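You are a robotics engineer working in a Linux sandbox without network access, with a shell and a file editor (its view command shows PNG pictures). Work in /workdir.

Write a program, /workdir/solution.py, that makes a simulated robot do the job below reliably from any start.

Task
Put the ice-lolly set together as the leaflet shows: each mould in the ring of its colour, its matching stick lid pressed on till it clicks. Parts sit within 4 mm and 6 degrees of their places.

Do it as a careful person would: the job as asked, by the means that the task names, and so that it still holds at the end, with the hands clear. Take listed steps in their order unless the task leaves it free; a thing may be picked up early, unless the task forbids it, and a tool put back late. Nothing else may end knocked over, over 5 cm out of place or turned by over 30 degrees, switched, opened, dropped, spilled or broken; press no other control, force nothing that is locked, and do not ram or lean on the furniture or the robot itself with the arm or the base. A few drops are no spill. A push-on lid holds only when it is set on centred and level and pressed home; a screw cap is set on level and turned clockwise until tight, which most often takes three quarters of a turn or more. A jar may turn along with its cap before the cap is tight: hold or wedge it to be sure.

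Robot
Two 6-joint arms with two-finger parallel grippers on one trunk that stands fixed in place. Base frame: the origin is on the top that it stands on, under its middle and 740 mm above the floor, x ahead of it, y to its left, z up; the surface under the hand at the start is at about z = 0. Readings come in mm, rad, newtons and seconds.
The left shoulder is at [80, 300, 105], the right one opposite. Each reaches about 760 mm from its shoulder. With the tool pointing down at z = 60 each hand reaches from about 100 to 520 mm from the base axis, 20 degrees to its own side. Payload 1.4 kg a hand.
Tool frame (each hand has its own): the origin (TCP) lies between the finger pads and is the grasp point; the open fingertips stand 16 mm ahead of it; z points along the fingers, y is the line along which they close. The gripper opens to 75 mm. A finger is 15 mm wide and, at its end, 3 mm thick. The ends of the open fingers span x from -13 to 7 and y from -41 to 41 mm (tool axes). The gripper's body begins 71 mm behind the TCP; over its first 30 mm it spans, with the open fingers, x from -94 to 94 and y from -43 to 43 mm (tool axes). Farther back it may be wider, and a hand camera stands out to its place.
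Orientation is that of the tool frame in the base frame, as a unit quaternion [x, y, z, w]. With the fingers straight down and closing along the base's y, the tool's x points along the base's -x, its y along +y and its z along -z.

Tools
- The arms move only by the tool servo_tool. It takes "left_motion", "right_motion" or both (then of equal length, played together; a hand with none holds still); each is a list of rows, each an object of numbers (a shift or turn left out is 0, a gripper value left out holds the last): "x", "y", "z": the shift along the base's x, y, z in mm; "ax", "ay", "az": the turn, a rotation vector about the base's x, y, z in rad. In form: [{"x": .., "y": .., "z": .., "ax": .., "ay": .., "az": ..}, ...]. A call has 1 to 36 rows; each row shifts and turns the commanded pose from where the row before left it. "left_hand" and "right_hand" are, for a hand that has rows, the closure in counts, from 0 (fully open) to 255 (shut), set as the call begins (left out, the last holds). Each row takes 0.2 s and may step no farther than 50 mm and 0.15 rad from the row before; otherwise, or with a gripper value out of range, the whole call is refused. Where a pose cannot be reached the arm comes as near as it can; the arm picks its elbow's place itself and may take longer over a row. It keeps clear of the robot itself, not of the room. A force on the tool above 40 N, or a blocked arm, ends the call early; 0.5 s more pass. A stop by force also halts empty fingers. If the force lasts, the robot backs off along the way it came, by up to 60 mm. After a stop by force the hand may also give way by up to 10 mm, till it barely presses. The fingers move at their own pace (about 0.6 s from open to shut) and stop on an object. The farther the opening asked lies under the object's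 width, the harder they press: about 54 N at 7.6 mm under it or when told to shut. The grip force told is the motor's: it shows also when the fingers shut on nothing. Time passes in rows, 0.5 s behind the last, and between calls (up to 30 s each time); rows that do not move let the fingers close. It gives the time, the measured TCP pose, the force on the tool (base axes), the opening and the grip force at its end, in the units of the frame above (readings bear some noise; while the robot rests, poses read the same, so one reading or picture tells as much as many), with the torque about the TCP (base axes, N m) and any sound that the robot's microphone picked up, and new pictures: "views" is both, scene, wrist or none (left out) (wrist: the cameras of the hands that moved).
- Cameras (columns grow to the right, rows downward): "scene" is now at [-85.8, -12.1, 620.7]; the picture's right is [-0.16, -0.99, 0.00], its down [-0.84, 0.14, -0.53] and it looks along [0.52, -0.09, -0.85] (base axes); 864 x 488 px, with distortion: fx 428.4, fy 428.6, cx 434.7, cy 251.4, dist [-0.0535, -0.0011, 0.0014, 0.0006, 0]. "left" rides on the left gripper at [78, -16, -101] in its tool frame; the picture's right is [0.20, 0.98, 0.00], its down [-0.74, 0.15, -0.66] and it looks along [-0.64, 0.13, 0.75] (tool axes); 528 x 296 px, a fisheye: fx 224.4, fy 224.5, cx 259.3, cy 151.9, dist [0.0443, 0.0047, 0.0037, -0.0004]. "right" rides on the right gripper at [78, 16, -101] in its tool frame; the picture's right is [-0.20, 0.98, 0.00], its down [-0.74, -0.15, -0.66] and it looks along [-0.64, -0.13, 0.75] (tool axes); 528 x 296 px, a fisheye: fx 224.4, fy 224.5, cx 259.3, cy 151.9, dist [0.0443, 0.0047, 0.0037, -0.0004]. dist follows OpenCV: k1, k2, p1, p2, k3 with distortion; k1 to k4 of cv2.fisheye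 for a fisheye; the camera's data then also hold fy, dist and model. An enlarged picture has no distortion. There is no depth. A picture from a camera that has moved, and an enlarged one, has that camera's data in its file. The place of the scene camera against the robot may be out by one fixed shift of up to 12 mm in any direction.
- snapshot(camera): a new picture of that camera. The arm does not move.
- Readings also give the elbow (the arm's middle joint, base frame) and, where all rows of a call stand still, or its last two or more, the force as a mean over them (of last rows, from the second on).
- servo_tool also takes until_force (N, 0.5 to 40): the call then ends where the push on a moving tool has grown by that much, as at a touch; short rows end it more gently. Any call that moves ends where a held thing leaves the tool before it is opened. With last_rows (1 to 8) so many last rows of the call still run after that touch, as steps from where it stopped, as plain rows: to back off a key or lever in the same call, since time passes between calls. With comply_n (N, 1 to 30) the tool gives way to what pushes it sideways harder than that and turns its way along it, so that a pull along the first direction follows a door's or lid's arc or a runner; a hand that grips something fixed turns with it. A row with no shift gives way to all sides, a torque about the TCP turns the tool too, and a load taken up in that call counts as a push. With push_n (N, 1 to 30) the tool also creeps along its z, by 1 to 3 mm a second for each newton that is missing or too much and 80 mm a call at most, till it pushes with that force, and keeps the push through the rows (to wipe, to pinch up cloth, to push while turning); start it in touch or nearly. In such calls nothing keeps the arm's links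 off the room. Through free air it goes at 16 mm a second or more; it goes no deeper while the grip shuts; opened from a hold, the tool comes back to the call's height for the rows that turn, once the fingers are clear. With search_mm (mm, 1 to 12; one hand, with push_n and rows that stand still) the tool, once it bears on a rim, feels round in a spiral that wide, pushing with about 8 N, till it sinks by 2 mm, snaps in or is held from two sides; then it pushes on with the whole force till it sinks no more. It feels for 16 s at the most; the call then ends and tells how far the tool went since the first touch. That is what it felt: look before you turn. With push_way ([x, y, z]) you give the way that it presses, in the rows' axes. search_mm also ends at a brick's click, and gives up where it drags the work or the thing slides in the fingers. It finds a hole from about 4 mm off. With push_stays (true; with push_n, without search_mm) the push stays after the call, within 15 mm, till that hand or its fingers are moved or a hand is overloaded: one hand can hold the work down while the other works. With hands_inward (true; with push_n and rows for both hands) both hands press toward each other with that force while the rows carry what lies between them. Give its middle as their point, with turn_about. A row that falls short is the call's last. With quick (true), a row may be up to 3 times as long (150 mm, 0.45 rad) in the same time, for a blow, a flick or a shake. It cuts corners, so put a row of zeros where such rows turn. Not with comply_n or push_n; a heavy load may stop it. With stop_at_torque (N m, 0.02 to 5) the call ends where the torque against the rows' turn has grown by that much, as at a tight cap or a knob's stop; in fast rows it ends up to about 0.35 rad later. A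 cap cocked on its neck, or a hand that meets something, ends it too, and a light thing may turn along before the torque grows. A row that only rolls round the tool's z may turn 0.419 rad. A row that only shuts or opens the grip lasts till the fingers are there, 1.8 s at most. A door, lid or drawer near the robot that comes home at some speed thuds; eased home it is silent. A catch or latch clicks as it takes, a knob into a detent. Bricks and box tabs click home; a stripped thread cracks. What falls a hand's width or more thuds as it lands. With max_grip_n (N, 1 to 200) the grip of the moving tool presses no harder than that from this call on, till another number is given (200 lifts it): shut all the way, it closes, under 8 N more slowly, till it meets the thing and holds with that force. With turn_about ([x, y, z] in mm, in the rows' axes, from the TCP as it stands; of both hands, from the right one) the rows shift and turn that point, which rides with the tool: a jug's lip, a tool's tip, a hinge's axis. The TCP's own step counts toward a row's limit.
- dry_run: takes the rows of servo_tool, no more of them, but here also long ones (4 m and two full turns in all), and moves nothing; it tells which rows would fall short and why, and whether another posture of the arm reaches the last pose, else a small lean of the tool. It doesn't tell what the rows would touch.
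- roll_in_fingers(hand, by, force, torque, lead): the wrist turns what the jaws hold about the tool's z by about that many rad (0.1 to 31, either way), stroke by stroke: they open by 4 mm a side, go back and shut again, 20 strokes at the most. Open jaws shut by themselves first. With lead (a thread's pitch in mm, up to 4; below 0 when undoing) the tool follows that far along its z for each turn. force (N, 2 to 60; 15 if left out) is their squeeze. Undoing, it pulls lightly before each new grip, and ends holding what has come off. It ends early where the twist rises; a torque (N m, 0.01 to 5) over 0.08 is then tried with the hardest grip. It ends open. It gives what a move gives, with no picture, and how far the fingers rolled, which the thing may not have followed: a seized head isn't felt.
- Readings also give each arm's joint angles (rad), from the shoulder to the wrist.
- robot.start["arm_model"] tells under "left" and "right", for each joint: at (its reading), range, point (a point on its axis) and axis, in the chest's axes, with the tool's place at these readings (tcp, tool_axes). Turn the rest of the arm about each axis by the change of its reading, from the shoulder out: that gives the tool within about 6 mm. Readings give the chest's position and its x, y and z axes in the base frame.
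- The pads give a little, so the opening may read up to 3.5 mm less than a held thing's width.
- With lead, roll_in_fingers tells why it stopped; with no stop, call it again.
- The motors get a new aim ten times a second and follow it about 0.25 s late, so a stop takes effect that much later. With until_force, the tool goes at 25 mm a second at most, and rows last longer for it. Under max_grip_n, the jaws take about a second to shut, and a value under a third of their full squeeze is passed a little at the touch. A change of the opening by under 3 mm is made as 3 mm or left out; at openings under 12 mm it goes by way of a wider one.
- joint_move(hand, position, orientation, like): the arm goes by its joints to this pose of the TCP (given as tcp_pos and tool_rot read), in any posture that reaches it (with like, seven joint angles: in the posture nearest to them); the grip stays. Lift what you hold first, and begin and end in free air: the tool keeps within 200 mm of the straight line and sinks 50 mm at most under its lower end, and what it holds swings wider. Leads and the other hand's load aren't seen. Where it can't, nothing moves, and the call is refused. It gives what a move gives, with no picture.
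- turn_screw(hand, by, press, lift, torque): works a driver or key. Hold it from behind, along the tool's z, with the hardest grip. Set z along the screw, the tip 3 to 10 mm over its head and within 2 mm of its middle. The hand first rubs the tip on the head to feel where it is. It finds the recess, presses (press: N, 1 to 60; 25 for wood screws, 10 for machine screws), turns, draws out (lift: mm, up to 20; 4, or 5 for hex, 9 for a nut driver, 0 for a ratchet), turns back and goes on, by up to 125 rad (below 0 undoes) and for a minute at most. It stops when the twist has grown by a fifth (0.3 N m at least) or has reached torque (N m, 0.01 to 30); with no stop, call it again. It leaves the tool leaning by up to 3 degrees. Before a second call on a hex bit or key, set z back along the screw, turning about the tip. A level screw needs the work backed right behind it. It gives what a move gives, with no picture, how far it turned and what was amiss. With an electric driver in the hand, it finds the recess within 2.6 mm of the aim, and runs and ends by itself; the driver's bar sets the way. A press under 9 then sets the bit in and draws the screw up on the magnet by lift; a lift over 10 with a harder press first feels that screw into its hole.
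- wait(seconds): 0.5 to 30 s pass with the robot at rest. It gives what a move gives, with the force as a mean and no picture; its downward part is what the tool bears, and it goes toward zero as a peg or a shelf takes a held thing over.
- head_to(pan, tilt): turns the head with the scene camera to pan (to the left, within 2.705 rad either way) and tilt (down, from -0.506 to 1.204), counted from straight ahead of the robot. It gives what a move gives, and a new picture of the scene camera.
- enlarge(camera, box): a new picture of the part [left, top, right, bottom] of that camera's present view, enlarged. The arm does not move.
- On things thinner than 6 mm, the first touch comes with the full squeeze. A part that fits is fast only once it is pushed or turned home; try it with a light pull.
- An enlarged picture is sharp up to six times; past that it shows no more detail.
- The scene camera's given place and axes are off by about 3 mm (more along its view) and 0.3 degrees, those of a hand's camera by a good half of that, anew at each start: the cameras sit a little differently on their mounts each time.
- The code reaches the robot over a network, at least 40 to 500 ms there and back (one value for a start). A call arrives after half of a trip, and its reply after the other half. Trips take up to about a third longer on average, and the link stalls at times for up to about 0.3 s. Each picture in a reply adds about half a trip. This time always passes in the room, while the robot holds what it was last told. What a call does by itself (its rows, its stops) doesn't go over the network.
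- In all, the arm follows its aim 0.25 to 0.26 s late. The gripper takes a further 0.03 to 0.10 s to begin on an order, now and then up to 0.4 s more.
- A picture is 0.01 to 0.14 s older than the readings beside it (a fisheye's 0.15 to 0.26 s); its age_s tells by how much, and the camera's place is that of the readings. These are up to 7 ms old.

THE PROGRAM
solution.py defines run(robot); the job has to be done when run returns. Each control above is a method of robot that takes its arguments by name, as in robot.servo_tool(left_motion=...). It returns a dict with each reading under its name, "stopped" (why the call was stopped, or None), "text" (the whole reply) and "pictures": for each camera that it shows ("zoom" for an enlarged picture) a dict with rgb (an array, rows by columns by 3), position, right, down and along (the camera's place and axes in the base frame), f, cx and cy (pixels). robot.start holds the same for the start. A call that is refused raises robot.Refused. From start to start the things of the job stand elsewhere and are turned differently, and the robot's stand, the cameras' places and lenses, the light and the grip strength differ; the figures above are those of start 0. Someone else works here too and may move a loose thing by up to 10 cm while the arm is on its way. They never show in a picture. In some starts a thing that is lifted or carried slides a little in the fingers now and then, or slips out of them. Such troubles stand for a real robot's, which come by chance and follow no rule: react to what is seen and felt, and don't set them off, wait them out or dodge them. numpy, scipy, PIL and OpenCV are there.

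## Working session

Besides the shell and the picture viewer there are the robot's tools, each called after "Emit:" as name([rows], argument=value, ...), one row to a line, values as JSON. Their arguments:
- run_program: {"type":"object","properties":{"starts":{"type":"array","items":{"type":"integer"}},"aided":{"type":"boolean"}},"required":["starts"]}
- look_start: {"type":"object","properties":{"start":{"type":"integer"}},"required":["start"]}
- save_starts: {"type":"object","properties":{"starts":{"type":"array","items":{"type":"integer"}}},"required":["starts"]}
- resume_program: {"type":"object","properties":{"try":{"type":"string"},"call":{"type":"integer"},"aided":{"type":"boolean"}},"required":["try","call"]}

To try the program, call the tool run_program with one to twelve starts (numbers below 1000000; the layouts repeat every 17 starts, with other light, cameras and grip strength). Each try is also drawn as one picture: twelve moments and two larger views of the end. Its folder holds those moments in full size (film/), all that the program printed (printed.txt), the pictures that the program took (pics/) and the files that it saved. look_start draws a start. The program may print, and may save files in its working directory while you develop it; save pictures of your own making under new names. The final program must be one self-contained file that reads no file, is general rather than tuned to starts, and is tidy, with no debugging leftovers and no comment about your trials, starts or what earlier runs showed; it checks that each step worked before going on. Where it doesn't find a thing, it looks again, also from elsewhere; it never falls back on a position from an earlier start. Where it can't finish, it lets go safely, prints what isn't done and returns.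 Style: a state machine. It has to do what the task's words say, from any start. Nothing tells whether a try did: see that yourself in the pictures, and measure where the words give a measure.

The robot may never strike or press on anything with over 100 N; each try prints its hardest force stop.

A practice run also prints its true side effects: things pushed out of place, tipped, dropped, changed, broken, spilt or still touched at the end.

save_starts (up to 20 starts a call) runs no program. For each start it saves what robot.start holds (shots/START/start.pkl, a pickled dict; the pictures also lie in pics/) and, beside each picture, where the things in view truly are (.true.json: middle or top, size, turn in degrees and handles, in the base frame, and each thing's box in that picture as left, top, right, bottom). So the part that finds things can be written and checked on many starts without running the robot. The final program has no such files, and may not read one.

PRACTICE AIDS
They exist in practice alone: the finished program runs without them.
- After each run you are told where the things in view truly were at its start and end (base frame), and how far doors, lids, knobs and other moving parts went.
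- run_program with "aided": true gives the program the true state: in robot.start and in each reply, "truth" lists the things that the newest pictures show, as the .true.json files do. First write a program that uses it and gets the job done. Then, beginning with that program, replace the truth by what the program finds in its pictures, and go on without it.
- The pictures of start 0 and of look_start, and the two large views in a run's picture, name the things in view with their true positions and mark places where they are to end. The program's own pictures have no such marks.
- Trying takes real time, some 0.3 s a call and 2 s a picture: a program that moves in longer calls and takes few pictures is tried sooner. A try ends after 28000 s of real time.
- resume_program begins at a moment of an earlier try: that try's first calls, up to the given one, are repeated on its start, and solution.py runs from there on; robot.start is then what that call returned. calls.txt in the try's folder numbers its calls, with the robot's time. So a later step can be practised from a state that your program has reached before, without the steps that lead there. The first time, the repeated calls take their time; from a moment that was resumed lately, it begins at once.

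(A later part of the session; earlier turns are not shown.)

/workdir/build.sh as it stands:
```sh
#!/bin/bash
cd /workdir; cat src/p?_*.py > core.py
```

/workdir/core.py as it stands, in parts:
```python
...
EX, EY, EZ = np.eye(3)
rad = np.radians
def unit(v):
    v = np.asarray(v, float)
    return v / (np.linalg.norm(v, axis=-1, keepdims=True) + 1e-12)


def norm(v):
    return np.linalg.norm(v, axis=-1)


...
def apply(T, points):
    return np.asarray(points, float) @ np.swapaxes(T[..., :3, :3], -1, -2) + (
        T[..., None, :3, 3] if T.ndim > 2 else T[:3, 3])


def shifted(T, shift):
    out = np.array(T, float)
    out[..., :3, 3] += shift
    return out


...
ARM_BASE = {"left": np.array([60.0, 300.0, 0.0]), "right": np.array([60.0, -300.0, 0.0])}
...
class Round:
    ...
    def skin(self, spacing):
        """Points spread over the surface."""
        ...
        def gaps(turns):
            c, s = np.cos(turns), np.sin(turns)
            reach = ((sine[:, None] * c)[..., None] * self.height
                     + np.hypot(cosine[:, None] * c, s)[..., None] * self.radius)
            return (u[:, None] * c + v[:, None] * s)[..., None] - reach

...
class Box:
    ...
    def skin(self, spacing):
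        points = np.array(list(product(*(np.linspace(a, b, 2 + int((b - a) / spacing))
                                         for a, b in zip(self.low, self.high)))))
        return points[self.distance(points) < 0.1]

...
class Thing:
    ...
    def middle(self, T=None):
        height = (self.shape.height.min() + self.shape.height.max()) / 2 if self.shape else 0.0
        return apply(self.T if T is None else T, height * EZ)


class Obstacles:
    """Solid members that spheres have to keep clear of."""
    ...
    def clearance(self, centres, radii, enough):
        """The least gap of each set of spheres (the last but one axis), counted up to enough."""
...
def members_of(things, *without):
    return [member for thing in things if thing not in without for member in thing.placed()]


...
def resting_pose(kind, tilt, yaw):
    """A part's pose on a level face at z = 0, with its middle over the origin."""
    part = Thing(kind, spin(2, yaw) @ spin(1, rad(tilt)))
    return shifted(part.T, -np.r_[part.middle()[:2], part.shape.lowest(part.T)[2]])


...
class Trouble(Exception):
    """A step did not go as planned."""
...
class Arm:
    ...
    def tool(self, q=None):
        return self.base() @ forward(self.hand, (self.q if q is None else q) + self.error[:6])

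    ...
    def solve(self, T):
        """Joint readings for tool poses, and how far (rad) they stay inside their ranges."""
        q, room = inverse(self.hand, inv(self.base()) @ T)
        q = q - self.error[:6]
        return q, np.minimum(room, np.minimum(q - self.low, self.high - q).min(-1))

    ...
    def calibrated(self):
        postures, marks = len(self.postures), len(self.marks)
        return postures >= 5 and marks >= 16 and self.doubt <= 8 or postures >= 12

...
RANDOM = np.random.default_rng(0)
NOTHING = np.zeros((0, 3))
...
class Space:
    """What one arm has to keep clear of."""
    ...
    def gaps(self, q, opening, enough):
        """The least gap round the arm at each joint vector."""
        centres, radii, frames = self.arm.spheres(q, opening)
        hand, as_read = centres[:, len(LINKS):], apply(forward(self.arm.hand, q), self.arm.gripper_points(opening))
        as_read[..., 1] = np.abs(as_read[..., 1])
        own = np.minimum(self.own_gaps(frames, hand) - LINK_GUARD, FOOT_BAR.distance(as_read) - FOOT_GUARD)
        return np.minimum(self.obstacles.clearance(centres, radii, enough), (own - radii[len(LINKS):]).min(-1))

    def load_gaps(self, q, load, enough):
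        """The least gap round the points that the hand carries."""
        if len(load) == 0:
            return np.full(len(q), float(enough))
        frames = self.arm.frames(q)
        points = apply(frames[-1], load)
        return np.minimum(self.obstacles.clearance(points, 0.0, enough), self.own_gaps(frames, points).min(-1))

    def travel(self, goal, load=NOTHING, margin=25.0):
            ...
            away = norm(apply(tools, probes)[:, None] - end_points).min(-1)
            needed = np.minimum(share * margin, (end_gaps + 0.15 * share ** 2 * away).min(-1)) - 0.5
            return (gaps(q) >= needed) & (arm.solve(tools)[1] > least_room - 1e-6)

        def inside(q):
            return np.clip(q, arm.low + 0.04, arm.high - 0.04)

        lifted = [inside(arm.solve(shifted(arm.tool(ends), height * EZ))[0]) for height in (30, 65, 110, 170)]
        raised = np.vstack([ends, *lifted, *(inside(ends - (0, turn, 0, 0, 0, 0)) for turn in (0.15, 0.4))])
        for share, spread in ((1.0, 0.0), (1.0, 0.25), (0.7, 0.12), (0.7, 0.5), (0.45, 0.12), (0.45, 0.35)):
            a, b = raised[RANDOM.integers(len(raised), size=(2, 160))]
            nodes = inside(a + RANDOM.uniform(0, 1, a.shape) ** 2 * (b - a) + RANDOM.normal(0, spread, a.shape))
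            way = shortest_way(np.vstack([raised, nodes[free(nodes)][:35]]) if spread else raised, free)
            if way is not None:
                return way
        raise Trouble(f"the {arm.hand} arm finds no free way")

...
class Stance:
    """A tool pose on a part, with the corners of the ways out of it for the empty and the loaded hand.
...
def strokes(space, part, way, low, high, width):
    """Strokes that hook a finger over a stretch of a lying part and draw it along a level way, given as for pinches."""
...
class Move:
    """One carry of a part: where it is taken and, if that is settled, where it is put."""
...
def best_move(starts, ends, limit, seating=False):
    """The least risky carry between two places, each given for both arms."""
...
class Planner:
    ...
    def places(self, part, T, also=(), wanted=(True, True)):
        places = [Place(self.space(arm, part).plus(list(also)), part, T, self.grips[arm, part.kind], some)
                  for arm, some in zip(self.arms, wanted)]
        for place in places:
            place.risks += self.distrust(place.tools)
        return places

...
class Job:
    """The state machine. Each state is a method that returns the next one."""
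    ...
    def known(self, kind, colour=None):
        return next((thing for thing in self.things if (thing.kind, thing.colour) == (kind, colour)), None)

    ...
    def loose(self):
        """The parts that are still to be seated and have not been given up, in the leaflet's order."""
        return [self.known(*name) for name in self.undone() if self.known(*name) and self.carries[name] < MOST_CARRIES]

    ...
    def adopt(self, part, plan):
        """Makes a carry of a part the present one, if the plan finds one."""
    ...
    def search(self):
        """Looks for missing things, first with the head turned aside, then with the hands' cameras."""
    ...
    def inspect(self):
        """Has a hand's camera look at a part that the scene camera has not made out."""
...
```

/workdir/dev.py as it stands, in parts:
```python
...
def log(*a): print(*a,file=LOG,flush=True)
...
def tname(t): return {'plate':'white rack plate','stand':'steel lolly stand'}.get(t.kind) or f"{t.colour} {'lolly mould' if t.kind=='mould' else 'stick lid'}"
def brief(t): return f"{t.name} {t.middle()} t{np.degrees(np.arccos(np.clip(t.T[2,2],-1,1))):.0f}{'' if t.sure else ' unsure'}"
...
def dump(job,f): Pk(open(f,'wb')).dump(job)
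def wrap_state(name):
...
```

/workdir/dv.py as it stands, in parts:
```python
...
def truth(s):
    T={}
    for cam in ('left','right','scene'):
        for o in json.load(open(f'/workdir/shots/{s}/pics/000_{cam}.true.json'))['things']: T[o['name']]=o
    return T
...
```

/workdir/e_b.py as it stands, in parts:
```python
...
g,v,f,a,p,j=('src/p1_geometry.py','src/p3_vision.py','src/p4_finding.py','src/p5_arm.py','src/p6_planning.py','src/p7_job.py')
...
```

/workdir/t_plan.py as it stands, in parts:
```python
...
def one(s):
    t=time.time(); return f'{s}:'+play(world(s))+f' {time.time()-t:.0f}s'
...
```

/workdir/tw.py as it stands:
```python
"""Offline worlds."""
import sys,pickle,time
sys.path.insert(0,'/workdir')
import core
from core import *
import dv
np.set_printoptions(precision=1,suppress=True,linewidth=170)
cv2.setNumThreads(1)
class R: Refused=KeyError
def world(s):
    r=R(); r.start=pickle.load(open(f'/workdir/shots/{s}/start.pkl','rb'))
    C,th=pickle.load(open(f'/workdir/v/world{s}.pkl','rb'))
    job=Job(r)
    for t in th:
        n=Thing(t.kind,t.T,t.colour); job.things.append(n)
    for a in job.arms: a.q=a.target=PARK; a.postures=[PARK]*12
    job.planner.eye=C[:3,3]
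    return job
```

```bash
cd /workdir && cat > t_noway.py <<'E'
import t_plan
from t_plan import *
_travel=Space.travel
def travel(self,goal,load=NOTHING,margin=25.0):
    try: return _travel(self,goal,load,margin)
    except Trouble:
        ends=np.array([self.arm.target,goal]); print('NOWAY ends',ends,self.arm.tool(ends)[:,:3,3],'gaps',self.gaps(ends,self.arm.opening,25.),self.load_gaps(ends,load,25.),'room',self.arm.solve(self.arm.tool(ends))[1].round(2).tolist(),flush=True)
        pickle.dump((self,goal,load),open('v/noway.pkl','wb')) if 0 else None
        raise
Space.travel=travel
def seeded(k):
    core.RANDOM.bit_generator.state=np.random.default_rng(k).bit_generator.state; return one(1)
if __name__=='__main__':
    with Pool(2) as Q:
        for o in Q.imap(seeded,[0,1,2,3]): print(o,flush=True)
E
OMP_NUM_THREADS=1 timeout 570 python3 t_noway.py
```

```text
NOWAY ends [[-0.9 -0.   2.9 -0.9 -0.8  0.8]
 [ 1.1  0.3  1.3  1.5  0.3 -1.8]] [[ 341.8 -450.5   53.3]
 [ 295.2  -14.5  193.7]] gaps [25. 25.] [11.5 14. ] room [0.18, 0.02]
1: [yl r a135 w43 r1.2 via] [ol r a-82 w8 r0.7 via] [pl r a143 w8 r1.1 via] [bl l a-75 w8 r1.6 via] [gl r a-15 w16 r2.2 NOWAY] 24s
NOWAY ends [[-0.9 -0.   2.9 -0.9 -0.8  0.8]
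 [ 1.1  0.3  1.3  1.5  0.3 -1.8]] [[ 341.8 -450.5   53.3]
 [ 295.2  -14.5  193.7]] gaps [25. 25.] [11.5 14. ] room [0.18, 0.02]
1: [yl r a135 w43 r1.3 via 9s] [yl r a82 w16 r2.1] [ol r a-90 w43 r1.3 via] [pl r a-150 w8 r0.8 via] [bl l a-67 w43 r1.8 via] [gl r a-15 w16 r2.2 NOWAY] 31s
1: [yl r a135 w43 r1.3 via 10s] [ol r a-90 w43 r1.3 via] [pl r a-150 w8 r0.7 via] [bl l a98 w16 r1.8 via] [gl r a-15 w16 r2.2] 25s
1: [yl r a135 w43 r1.3 via] [ol r a-90 w43 r1.5 via] [pl r a-150 w8 r0.7 via 8s] [pl r a83 w16 r2.0] [bl l a-75 w8 r1.6 via] [gl r a-15 w16 r2.2] 26s
```

```bash
cd /workdir && cat > t_noway2.py <<'E'
import t_plan,inspect,textwrap
from t_plan import *
_travel=Space.travel
src=textwrap.dedent(inspect.getsource(_travel))
def variant(new):
    d={}; exec(src.replace("*(inside(ends - (0, turn, 0, 0, 0, 0)) for turn in (0.15, 0.4))",new),vars(core),d); return d['travel']
V={'old':_travel,'elbow':variant("*(inside(ends - (0, *turns, 0, 0, 0)) for turns in ((0.15, 0), (0.4, 0), (0.2, 0.5)))"),
   'elbow2':variant("*(inside(ends - (0, *turns, 0, 0, 0)) for turns in ((0.15, 0), (0.4, 0), (0.2, 0.7)))")}
def travel(self,goal,load=NOTHING,margin=25.0):
    t=time.time()
    try: r=_travel(self,goal,load,margin)
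    except Trouble: r=None
    if r is None or time.time()-t>0.8:
        for n,f in V.items():
            ok=0; t=time.time(); L=[]
            for k in range(5):
                try: w=f(self,goal,load,margin); ok+=1; L.append(len(w))
                except Trouble: pass
            print(' ',n,ok,'%.1fs'%((time.time()-t)/5),L,end=';')
        print(flush=True)
    if r is None: raise Trouble('x')
    return r
Space.travel=travel
if __name__=='__main__':
    with Pool(2) as Q:
        for o in Q.imap(one,[1,9,11,16,2,7]): print(o[:3],flush=True)
E
OMP_NUM_THREADS=1 timeout 570 python3 t_noway2.py
```

```text
  old 2 2.2s [4, 5];  elbow 1 1.9s [5];  elbow2 1 2.0s [3];
1: 
9: 
11:
16:
2: 
  old 5 0.8s [3, 2, 2, 3, 2];  elbow 5 1.0s [3, 3, 3, 3, 3];  elbow2 5 0.9s [2, 3, 3, 3, 4];
7: 
```

```bash
cd /workdir && cat > x_foot.py <<'E'
import sys,os,re
sys.path.insert(0,'/workdir')
import dev, core
from core import *
N=int(re.search(r'start(\d+)',os.getcwd()).group(1))
S=dict(phase=0,colour=None,tries=0)
_choose=Job.choose
def choose(self):
    P=self.planner
    if self.hold is not None or not all(a.calibrated() for a in self.arms): return _choose(self)
    if S['phase']==0:
        rng=np.random.default_rng(N); d=rng.choice([0,-15,15,-35,35]); yaw=rng.choice([90,-90])
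        moulds=sorted([t for t in self.things if t.kind=='mould' and t.sure],key=lambda t:norm(t.middle()-ARM_BASE['left']))
        for part in moulds[:4]:
            for x,h in ((160,2),(170,2),(160,12),(180,6)):
                T=shifted(resting_pose('mould',86.3,rad(yaw)),(x,300+d,h))
                if Obstacles(members_of(self.things,part)).clearance(apply(T,part.skin()),0.,3.)<1: continue
                if self.adopt(part,lambda seat:best_move(P.places(part,part.T),P.places(part,T),8)):
                    S.update(phase=1,colour=part.colour); dev.log('EXP lay',part.name,x,d,yaw); return self.reach
        dev.log('EXP no lay'); return None
    part=self.known('mould',S['colour'])
    if not part: return _choose(self)
    if S['phase']==1:
        S['tries']+=1
        if part.middle()[0]>132 and part.middle()[0]<200 and S['tries']<3 and abs(part.T[2,2])<0.3:
            space=P.space(self.arms[0],part); way=unit(np.cross(EZ,part.T[:3,2])); way*=-np.sign(way[0])
            core.STROKE=max(15.,part.middle()[0]-125)
            trials=sorted(strokes(space,part,way,-52,-22,36),key=lambda t:t[0]); core.STROKE=40.
            for risk,sp,*how in trials:
                take=risk<20 and Stance(sp,part,part.T,*how)
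                if take: self.adopt(part,lambda seat:Move(risk,take,None)); dev.log('EXP push'); return self.reach
        S['phase']=2; P.failed=[]; self.carries[part.kind,part.colour]=0
        dev.log('EXP PLAN retrieve from',dev.brief(part),'truth',self.robot.truth[dev.tname(part)]['centre'],'axis',part.T[:3,2].round(2).tolist())
    if self.carries[part.kind,part.colour]>=7: return None
    return _choose(self)
choose.__name__='choose'
Job.choose=choose
Job.next_step=lambda self:[p for p in self.loose() if p.kind=='mould' and p.colour==S['colour']]
Job.clear_way=lambda self,step:False
_carry=Job.carry
def carry(self):
    if S['phase']==2 and self.to_seat: dev.log('EXP PLAN retrieved'); return None
    return _carry(self)
Job.carry=carry
dev.wrap_state('choose')
def run(robot):
    core.MOST_TROUBLES=10
    dev.run(robot)
E
cp x_foot.py solution.py
```

```text
(no output)
```

Emit:
run_program(starts=[1,2,4,6,7,8,12,13], aided=true)

```text
start 1: the program ran to its end; ended at 304 s after 115 calls; force stops 0; side effects: lo yellow is still touched; picture: runs/062_start1/film.png
truly, at the start (base frame, mm): steel lolly stand middle [345.0, -80.0, 34.0], turned -90.0 degrees; white rack plate middle [214.0, -420.0, 25.0], turned 96.0 degrees; green lolly mould middle [313.0, 87.0, 51.0], turned -12.0 degrees; purple lolly mould middle [415.0, 225.0, 51.0], turned -90.0 degrees; orange lolly mould middle [415.0, 145.0, 51.0], turned -90.0 degrees; yellow lolly mould middle [266.0, 187.0, 51.0], turned 157.0 degrees; red lolly mould middle [330.0, 225.0, 51.0], turned -90.0 degrees; blue lolly mould middle [497.0, 242.0, 51.0], turned 142.0 degrees; blue stick lid middle [524.0, -21.0, 24.0], turned 42.0 degrees; yellow stick lid middle [560.0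, -406.0, 24.0], turned -38.0 degrees; red stick lid middle [497.0, -465.0, 56.0], turned -90.0 degrees; orange stick lid middle [550.0, -159.0, 24.0], turned -52.0 degrees; green stick lid middle [423.0, -470.0, 30.0], turned 162.0 degrees; purple stick lid middle [553.0, -535.0, 24.0], turned -2.0 degrees; left mould board middle [375.0, 225.0, 22.0], turned -90.0 degrees; small teal t-shirt middle [369.0, 449.0, 43.0], its own corners (two of the hem, then the upper outer ends) [[363.0, 514.0, 5.0], [372.0, 456.0, 5.0], [263.0, 413.0, 5.0], [444.0, 502.0, 5.0]], the middle of its top edge [347.0, 403.0, 12.0], 16% lying open
truly, at the end (base frame, mm): steel lolly stand middle [345.0, -80.0, 34.0], turned -90.0 degrees; white rack plate middle [214.0, -420.0, 25.0], turned 96.0 degrees; green lolly mould middle [313.0, 87.0, 51.0], turned -12.0 degrees; purple lolly mould middle [415.0, 225.0, 51.0], turned -90.0 degrees; orange lolly mould middle [415.0, 145.0, 51.0], turned -90.0 degrees; yellow lolly mould middle [172.0, 295.0, 58.0], turned 4.0 degrees; red lolly mould middle [330.0, 225.0, 51.0], turned -90.0 degrees; blue lolly mould middle [497.0, 242.0, 51.0], turned 142.0 degrees; blue stick lid middle [524.0, -21.0, 24.0], turned 42.0 degrees; yellow stick lid middle [560.0, -406.0, 24.0], turned -38.0 degrees; red stick lid middle [497.0, -465.0, 56.0], turned -90.0 degrees; orange stick lid middle [550.0, -159.0, 24.0], turned -52.0 degrees; green stick lid middle [423.0, -470.0, 30.0], turned 162.0 degrees; purple stick lid middle [553.0, -535.0, 24.0], turned -2.0 degrees; left mould board middle [375.0, 225.0, 22.0], turned -90.0 degrees; washing basket middle [355.0, 455.0, 45.0], turned 180.0 degrees
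calls 115 undone 13 carries 5 troubles 0 real 216s cpu 42s

start 2: the program ran to its end; ended at 115 s after 37 calls; force stops 0; side effects: none; picture: runs/062_start2/film.png
truly, at the start (base frame, mm): steel lolly stand middle [299.0, -79.0, 34.0], turned 76.0 degrees; white rack plate middle [255.0, -432.0, 25.0], turned 83.0 degrees; green lolly mould middle [528.0, 210.0, 51.0], turned -115.0 degrees; purple lolly mould middle [415.0, 225.0, 51.0], turned -90.0 degrees; orange lolly mould middle [511.0, 135.0, 51.0], turned -95.0 degrees; yellow lolly mould middle [266.0, 303.0, 51.0], turned 177.0 degrees; red lolly mould middle [245.0, 218.0, 51.0], turned 81.0 degrees; blue lolly mould middle [330.0, 145.0, 51.0], turned -90.0 degrees; blue stick lid middle [554.0, -152.0, 17.0], turned -128.0 degrees; yellow stick lid middle [494.0, -377.0, 56.0], turned -90.0 degrees; red stick lid middle [552.0, -438.0, 24.0], turned -24.0 degrees; orange stick lid middle [488.0, -110.0, 24.0], turned -173.0 degrees; green stick lid middle [419.0, -378.0, 56.0], turned -90.0 degrees; purple stick lid middle [467.0, -536.0, 24.0], turned -24.0 degrees; left mould board middle [375.0, 225.0, 22.0], turned -90.0 degrees; small teal t-shirt middle [369.0, 449.0, 43.0], its own corners (two of the hem, then the upper outer ends) [[363.0, 514.0, 5.0], [372.0, 456.0, 5.0], [263.0, 413.0, 5.0], [444.0, 502.0, 5.0]], the middle of its top edge [347.0, 403.0, 12.0], 16% lying open
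truly, at the end (base frame, mm): steel lolly stand middle [299.0, -79.0, 34.0], turned 76.0 degrees; white rack plate middle [255.0, -432.0, 25.0], turned 83.0 degrees; green lolly mould middle [528.0, 210.0, 51.0], turned -115.0 degrees; purple lolly mould middle [415.0, 225.0, 51.0], turned -90.0 degrees; orange lolly mould middle [511.0, 135.0, 51.0], turned -95.0 degrees; yellow lolly mould middle [266.0, 303.0, 51.0], turned 177.0 degrees; red lolly mould middle [245.0, 218.0, 51.0], turned 81.0 degrees; blue lolly mould middle [330.0, 145.0, 51.0], turned -90.0 degrees; blue stick lid middle [554.0, -152.0, 17.0], turned -128.0 degrees; yellow stick lid middle [494.0, -377.0, 56.0], turned -90.0 degrees; red stick lid middle [552.0, -438.0, 24.0], turned -24.0 degrees; orange stick lid middle [488.0, -110.0, 24.0], turned -173.0 degrees; green stick lid middle [419.0, -378.0, 56.0], turned -90.0 degrees; purple stick lid middle [467.0, -536.0, 24.0], turned -24.0 degrees
calls 37 undone 13 carries 0 troubles 0 real 103s cpu 20s

start 4: the program ran to its end; ended at 298 s after 119 calls; force stops 0; side effects: lo red is still touched; picture: runs/062_start4/film.png
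truly, at the start (base frame, mm): steel lolly stand middle [376.0, -162.0, 34.0], turned -145.0 degrees; white rack plate middle [249.0, -478.0, 25.0], turned 110.0 degrees; green lolly mould middle [415.0, 205.0, 51.0], turned -90.0 degrees; purple lolly mould middle [488.0, 108.0, 51.0], turned -165.0 degrees; orange lolly mould middle [415.0, 45.0, 51.0], turned -90.0 degrees; yellow lolly mould middle [330.0, 205.0, 51.0], turned -90.0 degrees; red lolly mould middle [244.0, 202.0, 51.0], turned -163.0 degrees; blue lolly mould middle [495.0, 181.0, 51.0], turned 52.0 degrees; blue stick lid middle [545.0, -233.0, 24.0], turned -82.0 degrees; yellow stick lid middle [580.0, -459.0, 17.0], turned 73.0 degrees; red stick lid middle [497.0, -565.0, 56.0], turned -90.0 degrees; orange stick lid middle [422.0, -405.0, 56.0], turned -90.0 degrees; green stick lid middle [422.0, -485.0, 56.0], turned -90.0 degrees; purple stick lid middle [422.0, -565.0, 56.0], turned -90.0 degrees; small teal t-shirt middle [366.0, 349.0, 42.0], its own corners (two of the hem, then the upper outer ends) [[363.0, 414.0, 5.0], [372.0, 356.0, 5.0], [263.0, 313.0, 5.0], [444.0, 402.0, 5.0]], the middle of its top edge [346.0, 303.0, 12.0], 17% lying open; washing basket middle [355.0, 355.0, 45.0], turned 180.0 degrees
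truly, at the end (base frame, mm): steel lolly stand middle [376.0, -162.0, 34.0], turned -145.0 degrees; white rack plate middle [249.0, -478.0, 25.0], turned 110.0 degrees; green lolly mould middle [415.0, 205.0, 51.0], turned -90.0 degrees; purple lolly mould middle [488.0, 108.0, 51.0], turned -165.0 degrees; orange lolly mould middle [415.0, 45.0, 51.0], turned -90.0 degrees; yellow lolly mould middle [330.0, 205.0, 51.0], turned -90.0 degrees; red lolly mould middle [160.0, 264.0, 50.0], turned 35.0 degrees; blue lolly mould middle [495.0, 181.0, 51.0], turned 52.0 degrees; blue stick lid middle [545.0, -233.0, 24.0], turned -82.0 degrees; yellow stick lid middle [580.0, -459.0, 17.0], turned 73.0 degrees; red stick lid middle [497.0, -565.0, 56.0], turned -90.0 degrees; orange stick lid middle [422.0, -405.0, 56.0], turned -90.0 degrees; green stick lid middle [422.0, -485.0, 56.0], turned -90.0 degrees; purple stick lid middle [422.0, -565.0, 56.0], turned -90.0 degrees; washing basket middle [355.0, 355.0, 45.0], turned 180.0 degrees; small teal t-shirt middle [368.0, 349.0, 42.0], its own corners (two of the hem, then the upper outer ends) [[363.0, 414.0, 5.0], [372.0, 356.0, 5.0], [263.0, 313.0, 5.0], [444.0, 402.0, 5.0]], the middle of its top edge [346.0, 303.0, 12.0], 17% lying open
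calls 119 undone 13 carries 5 troubles 0 real 231s cpu 50s

start 6: the program ran to its end; ended at 296 s after 116 calls; force stops 0; side effects: lo yellow is still touched; picture: runs/062_start6/film.png
truly, at the start (base frame, mm): steel lolly stand middle [329.0, 45.0, 34.0], turned -26.0 degrees; white rack plate middle [269.0, -388.0, 25.0], turned -80.0 degrees; green lolly mould middle [483.0, 336.0, 51.0], turned -59.0 degrees; purple lolly mould middle [415.0, 325.0, 51.0], turned -90.0 degrees; orange lolly mould middle [515.0, 208.0, 51.0], turned 155.0 degrees; yellow lolly mould middle [257.0, 266.0, 51.0], turned 123.0 degrees; red lolly mould middle [265.0, 419.0, 51.0], turned -145.0 degrees; blue lolly mould middle [330.0, 245.0, 51.0], turned -90.0 degrees; blue stick lid middle [555.0, -106.0, 24.0], turned 81.0 degrees; yellow stick lid middle [482.0, -294.0, 56.0], turned -91.0 degrees; red stick lid middle [414.0, -521.0, 24.0], turned 132.0 degrees; orange stick lid middle [517.0, 31.0, 24.0], turned 2.0 degrees; green stick lid middle [407.0, -293.0, 56.0], turned -91.0 degrees; purple stick lid middle [404.0, -487.0, 24.0], turned -109.0 degrees; right mould board middle [360.0, -292.0, 32.0], turned -91.0 degrees; left mould board middle [375.0, 325.0, 22.0], turned -90.0 degrees
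truly, at the end (base frame, mm): steel lolly stand middle [329.0, 45.0, 34.0], turned -26.0 degrees; white rack plate middle [269.0, -388.0, 25.0], turned -80.0 degrees; green lolly mould middle [483.0, 336.0, 51.0], turned -59.0 degrees; purple lolly mould middle [415.0, 325.0, 51.0], turned -90.0 degrees; orange lolly mould middle [515.0, 208.0, 51.0], turned 155.0 degrees; yellow lolly mould middle [167.0, 291.0, 58.0], turned -3.0 degrees; red lolly mould middle [265.0, 419.0, 51.0], turned -145.0 degrees; blue lolly mould middle [330.0, 245.0, 51.0], turned -90.0 degrees; blue stick lid middle [555.0, -106.0, 24.0], turned 81.0 degrees; yellow stick lid middle [482.0, -294.0, 56.0], turned -91.0 degrees; red stick lid middle [414.0, -521.0, 24.0], turned 132.0 degrees; orange stick lid middle [517.0, 31.0, 24.0], turned 2.0 degrees; green stick lid middle [407.0, -293.0, 56.0], turned -91.0 degrees; purple stick lid middle [404.0, -487.0, 24.0], turned -109.0 degrees; left mould board middle [375.0, 325.0, 22.0], turned -90.0 degrees; washing basket middle [355.0, 555.0, 45.0], turned 180.0 degrees
calls 116 undone 13 carries 5 troubles 0 real 222s cpu 44s

start 7: the program ran to its end; ended at 317 s after 139 calls; force stops 0; side effects: lo red is still touched; picture: runs/062_start7/film.png
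truly, at the start (base frame, mm): steel lolly stand middle [295.0, 58.0, 34.0], turned -11.0 degrees; white rack plate middle [278.0, -221.0, 25.0], turned -174.0 degrees; green lolly mould middle [497.0, 408.0, 51.0], turned -141.0 degrees; purple lolly mould middle [485.0, 296.0, 51.0], turned -28.0 degrees; orange lolly mould middle [504.0, 50.0, 43.0], turned 59.0 degrees; yellow lolly mould middle [240.0, 381.0, 51.0], turned 180.0 degrees; red lolly mould middle [246.0, 281.0, 51.0], turned -113.0 degrees; blue lolly mould middle [330.0, 245.0, 51.0], turned -90.0 degrees; blue stick lid middle [463.0, -30.0, 24.0], turned -107.0 degrees; yellow stick lid middle [476.0, -446.0, 24.0], turned -8.0 degrees; red stick lid middle [318.0, -420.0, 32.0], turned -128.0 degrees; orange stick lid middle [439.0, -208.0, 56.0], turned -89.0 degrees; green stick lid middle [440.0, -288.0, 56.0], turned -89.0 degrees; purple stick lid middle [606.0, -534.0, 24.0], turned 64.0 degrees; left mould board middle [375.0, 325.0, 22.0], turned -90.0 degrees; right mould board middle [393.0, -288.0, 32.0], turned -89.0 degrees
truly, at the end (base frame, mm): steel lolly stand middle [295.0, 58.0, 34.0], turned -11.0 degrees; white rack plate middle [278.0, -221.0, 25.0], turned -174.0 degrees; green lolly mould middle [497.0, 408.0, 51.0], turned -141.0 degrees; purple lolly mould middle [485.0, 296.0, 51.0], turned -28.0 degrees; orange lolly mould middle [504.0, 50.0, 43.0], turned 59.0 degrees; yellow lolly mould middle [240.0, 381.0, 51.0], turned -180.0 degrees; red lolly mould middle [308.0, -92.0, 49.0], turned 88.0 degrees; blue stick lid middle [463.0, -30.0, 24.0], turned -107.0 degrees; yellow stick lid middle [476.0, -446.0, 24.0], turned -8.0 degrees; red stick lid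 middle [318.0, -420.0, 32.0], turned -128.0 degrees; orange stick lid middle [439.0, -208.0, 56.0], turned -89.0 degrees; green stick lid middle [440.0, -288.0, 56.0], turned -89.0 degrees; purple stick lid middle [606.0, -534.0, 24.0], turned 64.0 degrees; right mould board middle [393.0, -288.0, 32.0], turned -89.0 degrees; leaflet middle [678.0, 21.0, 133.0], turned -89.0 degrees; left mould board middle [375.0, 325.0, 22.0], turned -90.0 degrees
calls 139 undone 13 carries 7 troubles 1 real 235s cpu 54s

start 8: the program ran to its end; ended at 385 s after 144 calls; force stops 0; side effects: lo red is still touched; picture: runs/062_start8/film.png
truly, at the start (base frame, mm): steel lolly stand middle [361.0, 7.0, 34.0], turned 179.0 degrees; white rack plate middle [265.0, -237.0, 25.0], turned -93.0 degrees; green lolly mould middle [415.0, 405.0, 51.0], turned -90.0 degrees; purple lolly mould middle [511.0, 402.0, 51.0], turned 68.0 degrees; orange lolly mould middle [395.0, 186.0, 51.0], turned -150.0 degrees; yellow lolly mould middle [330.0, 405.0, 51.0], turned -90.0 degrees; red lolly mould middle [258.0, 380.0, 51.0], turned 118.0 degrees; blue lolly mould middle [619.0, 269.0, 18.0], turned -100.0 degrees; blue stick lid middle [543.0, -129.0, 24.0], turned -30.0 degrees; yellow stick lid middle [497.0, -285.0, 56.0], turned -90.0 degrees; red stick lid middle [376.0, -439.0, 24.0], turned -102.0 degrees; orange stick lid middle [450.0, -129.0, 24.0], turned 52.0 degrees; green stick lid middle [494.0, -485.0, 24.0], turned -83.0 degrees; purple stick lid middle [422.0, -365.0, 56.0], turned -90.0 degrees; left mould board middle [375.0, 325.0, 22.0], turned -90.0 degrees; right mould board middle [375.0, -285.0, 32.0], turned -90.0 degrees
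truly, at the end (base frame, mm): steel lolly stand middle [361.0, 7.0, 34.0], turned 179.0 degrees; white rack plate middle [265.0, -237.0, 25.0], turned -93.0 degrees; green lolly mould middle [415.0, 405.0, 51.0], turned -90.0 degrees; purple lolly mould middle [511.0, 402.0, 51.0], turned 68.0 degrees; orange lolly mould middle [395.0, 186.0, 51.0], turned -150.0 degrees; yellow lolly mould middle [330.0, 405.0, 51.0], turned -90.0 degrees; red lolly mould middle [188.0, 15.0, 49.0], turned -174.0 degrees; blue lolly mould middle [619.0, 269.0, 18.0], turned -100.0 degrees; blue stick lid middle [543.0, -129.0, 24.0], turned -30.0 degrees; yellow stick lid middle [497.0, -285.0, 56.0], turned -90.0 degrees; red stick lid middle [376.0, -439.0, 24.0], turned -102.0 degrees; orange stick lid middle [450.0, -129.0, 24.0], turned 52.0 degrees; green stick lid middle [494.0, -485.0, 24.0], turned -83.0 degrees; purple stick lid middle [422.0, -365.0, 56.0], turned -90.0 degrees; left mould board middle [375.0, 325.0, 22.0], turned -90.0 degrees; right mould board middle [375.0, -285.0, 32.0], turned -90.0 degrees
calls 144 undone 13 carries 9 troubles 0 real 252s cpu 45s

start 12: the program ran to its end; ended at 237 s after 97 calls; force stops 0; side effects: lo red is still touched; picture: runs/062_start12/film.png
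truly, at the start (base frame, mm): steel lolly stand middle [345.0, -80.0, 34.0], turned -90.0 degrees; white rack plate middle [256.0, -379.0, 25.0], turned 84.0 degrees; green lolly mould middle [415.0, 305.0, 51.0], turned -90.0 degrees; purple lolly mould middle [518.0, 199.0, 51.0], turned 50.0 degrees; orange lolly mould middle [492.0, 67.0, 43.0], turned 174.0 degrees; yellow lolly mould middle [269.0, 308.0, 51.0], turned 119.0 degrees; red lolly mould middle [265.0, 199.0, 51.0], turned -87.0 degrees; blue lolly mould middle [330.0, 145.0, 51.0], turned -90.0 degrees; blue stick lid middle [437.0, -198.0, 24.0], turned 158.0 degrees; yellow stick lid middle [255.0, -610.0, 24.0], turned -100.0 degrees; red stick lid middle [704.0, -522.0, 24.0], turned -65.0 degrees; orange stick lid middle [490.0, -110.0, 24.0], turned -109.0 degrees; green stick lid middle [384.0, -629.0, 24.0], turned 145.0 degrees; purple stick lid middle [422.0, -465.0, 56.0], turned -90.0 degrees; left mould board middle [375.0, 225.0, 22.0], turned -90.0 degrees; right mould board middle [375.0, -385.0, 32.0], turned -90.0 degrees
truly, at the end (base frame, mm): steel lolly stand middle [345.0, -80.0, 34.0], turned -90.0 degrees; white rack plate middle [256.0, -379.0, 25.0], turned 84.0 degrees; green lolly mould middle [415.0, 305.0, 51.0], turned -90.0 degrees; purple lolly mould middle [518.0, 199.0, 51.0], turned 50.0 degrees; orange lolly mould middle [492.0, 67.0, 43.0], turned 174.0 degrees; yellow lolly mould middle [272.0, 319.0, 51.0], turned 121.0 degrees; red lolly mould middle [152.0, 131.0, 51.0], turned -133.0 degrees; blue lolly mould middle [330.0, 145.0, 51.0], turned -90.0 degrees; blue stick lid middle [437.0, -198.0, 24.0], turned 158.0 degrees; yellow stick lid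 middle [255.0, -610.0, 24.0], turned -100.0 degrees; red stick lid middle [704.0, -522.0, 24.0], turned -65.0 degrees; orange stick lid middle [490.0, -110.0, 24.0], turned -109.0 degrees; green stick lid middle [384.0, -629.0, 24.0], turned 145.0 degrees; purple stick lid middle [422.0, -465.0, 56.0], turned -90.0 degrees; left mould board middle [375.0, 225.0, 22.0], turned -90.0 degrees; washing basket middle [355.0, 455.0, 45.0], turned 180.0 degrees
calls 97 undone 13 carries 5 troubles 1 real 180s cpu 35s

start 13: the program ran to its end; ended at 300 s after 130 calls; force stops 0; side effects: lo red is still touched; picture: runs/062_start13/film.png
truly, at the start (base frame, mm): steel lolly stand middle [326.0, 43.0, 34.0], turned 178.0 degrees; white rack plate middle [235.0, -321.0, 25.0], turned -99.0 degrees; green lolly mould middle [468.0, 426.0, 51.0], turned 84.0 degrees; purple lolly mould middle [489.0, 337.0, 51.0], turned -72.0 degrees; orange lolly mould middle [499.0, 78.0, 43.0], turned -37.0 degrees; yellow lolly mould middle [276.0, 425.0, 51.0], turned 176.0 degrees; red lolly mould middle [254.0, 342.0, 51.0], turned -24.0 degrees; blue lolly mould middle [315.0, 136.0, 25.0], turned 127.0 degrees; blue stick lid middle [498.0, -104.0, 24.0], turned -131.0 degrees; yellow stick lid middle [418.0, -324.0, 32.0], turned -131.0 degrees; red stick lid middle [493.0, -397.0, 56.0], turned -94.0 degrees; orange stick lid middle [374.0, -185.0, 32.0], turned 92.0 degrees; green stick lid middle [357.0, -392.0, 32.0], turned -71.0 degrees; purple stick lid middle [418.0, -392.0, 56.0], turned -94.0 degrees; right mould board middle [377.0, -309.0, 32.0], turned -94.0 degrees; left mould board middle [375.0, 325.0, 22.0], turned -90.0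 degrees
truly, at the end (base frame, mm): steel lolly stand middle [326.0, 43.0, 34.0], turned 178.0 degrees; white rack plate middle [235.0, -321.0, 25.0], turned -99.0 degrees; green lolly mould middle [468.0, 426.0, 51.0], turned 84.0 degrees; purple lolly mould middle [489.0, 337.0, 51.0], turned -72.0 degrees; orange lolly mould middle [499.0, 78.0, 43.0], turned -37.0 degrees; yellow lolly mould middle [276.0, 425.0, 51.0], turned 176.0 degrees; red lolly mould middle [171.0, 332.0, 47.0], turned 177.0 degrees; blue lolly mould middle [315.0, 136.0, 25.0], turned 127.0 degrees; blue stick lid middle [498.0, -104.0, 24.0], turned -131.0 degrees; yellow stick lid middle [418.0, -324.0, 32.0], turned -131.0 degrees; red stick lid middle [493.0, -397.0, 56.0], turned -94.0 degrees; orange stick lid middle [374.0, -185.0, 32.0], turned 92.0 degrees; green stick lid middle [357.0, -392.0, 32.0], turned -71.0 degrees; purple stick lid middle [418.0, -392.0, 56.0], turned -94.0 degrees; left mould board middle [375.0, 325.0, 22.0], turned -90.0 degrees; washing basket middle [355.0, 555.0, 45.0], turned 180.0 degrees
calls 130 undone 13 carries 5 troubles 0 real 238s cpu 51s
```

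```bash
cd /workdir && ls && ls runs | tail -20 && cat lt.sh && wc core.py && awk 'length>120' core.py | wc -l
```

```text
__pycache__
bench.py
bench2.py
build.sh
cal1.pkl
cal1.py
cal2.py
cal3.py
cal4.pkl
cal4.py
cams.pkl
core.py
core_prev.py
dev.py
dv.py
e1.py
e2.py
e3.py
e_a.py
e_b.py
e_c.py
ed.py
exp.py
keep
lg.sh
lt.sh
mont.py
pics
runs
shots
solution.py
solution_stub.py
src
start0
sv.py
t1.py
t13.py
t13b.py
t13c.py
t13d.py
t13e.py
t_127.py
t_157.py
t_157b.py
t_a.py
t_b.py
t_b1.py
t_b2.py
t_b3.py
t_b4.py
t_begin.py
t_begin2.py
t_c.py
t_d.py
t_dbg.py
t_drop.py
t_edge.py
t_end.py
t_foot.py
t_foot2.py
t_furn.py
t_gap.py
t_guard.py
t_guard2.py
t_guard3.py
t_guard4.py
t_guard5.py
t_guard6.py
t_guard7.py
t_guard8.py
t_hook.py
t_lid.py
t_list.py
t_look.py
t_near.py
t_noway.py
t_noway2.py
t_over.py
t_park.py
t_parts.py
t_ph2.py
t_ph3.py
t_ph4.py
t_phantom.py
t_pics.py
t_pinch.py
t_plan.py
t_press.py
t_rack.py
t_rake.py
t_rake2.py
t_ray.py
t_rel.py
t_rel2.py
t_roll.py
t_room.py
t_set.py
t_setfit.py
t_share.py
t_short.py
t_spots.py
t_stand.py
t_stat.py
t_stop.py
t_wall.py
t_world.py
tau.py
tg.py
tl.py
tl2.py
tl3.py
tq.py
tw.py
v
x_foot.py
x_fresh.py
x_guard.py
x_show.py
x_yellow.py
055_start195
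055_start196
055_start197
055_start198
055_start199
055_start200
056_start198
057_start198
058_start195
059_start195
060_start195
061_start0
062_start1
062_start12
062_start13
062_start2
062_start4
062_start6
062_start7
062_start8
#!/bin/bash
# lt.sh run start [width]: plans, troubles and results only (plain successes folded)
python3 - $@ <<'P'
import sys,re
L=[l.rstrip() for l in open(f'/workdir/runs/{sys.argv[1]}_start{sys.argv[2]}/log.txt')]
w=int(sys.argv[3]) if len(sys.argv)>3 else 130; call=0; out=[]
for l in L:
    m=re.match(r'> \w+ .*call (\d+)',l)
    if m: call=m.group(1)
    if re.search(r'PLAN|ANCHOR|MOVED|^!!|VERIFIED|  rests|NOT CONF|found|Traceback|Error|^> (search|unload|take_back|let_go|inspect|roll)',l):
        l=re.sub(r' ways .*','',l).replace('np.float64',''); l=re.sub(r'(\d)\.\d*',r'\1',l); l=re.sub(r'\[ +','[',l); l=re.sub(r' +',' ',l).replace("Trouble(","").strip()
        if 'VERIFIED' in l and out and 'PLAN' in out[-1]:
            out[-1]='ok '+' '.join(out[-1].split()[2:4]); continue
        out.append(f'{call} {l}'[:w])
s='\n'.join(out); print(re.sub(r'(?m)^(ok .*)\n(?=ok )',r'\1; ',s))
P
  2626  16567 132234 core.py
0
```

```bash
cd /workdir && ./build.sh && cp core.py keep/v5.py && cp core.py solution.py
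```

```text
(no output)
```

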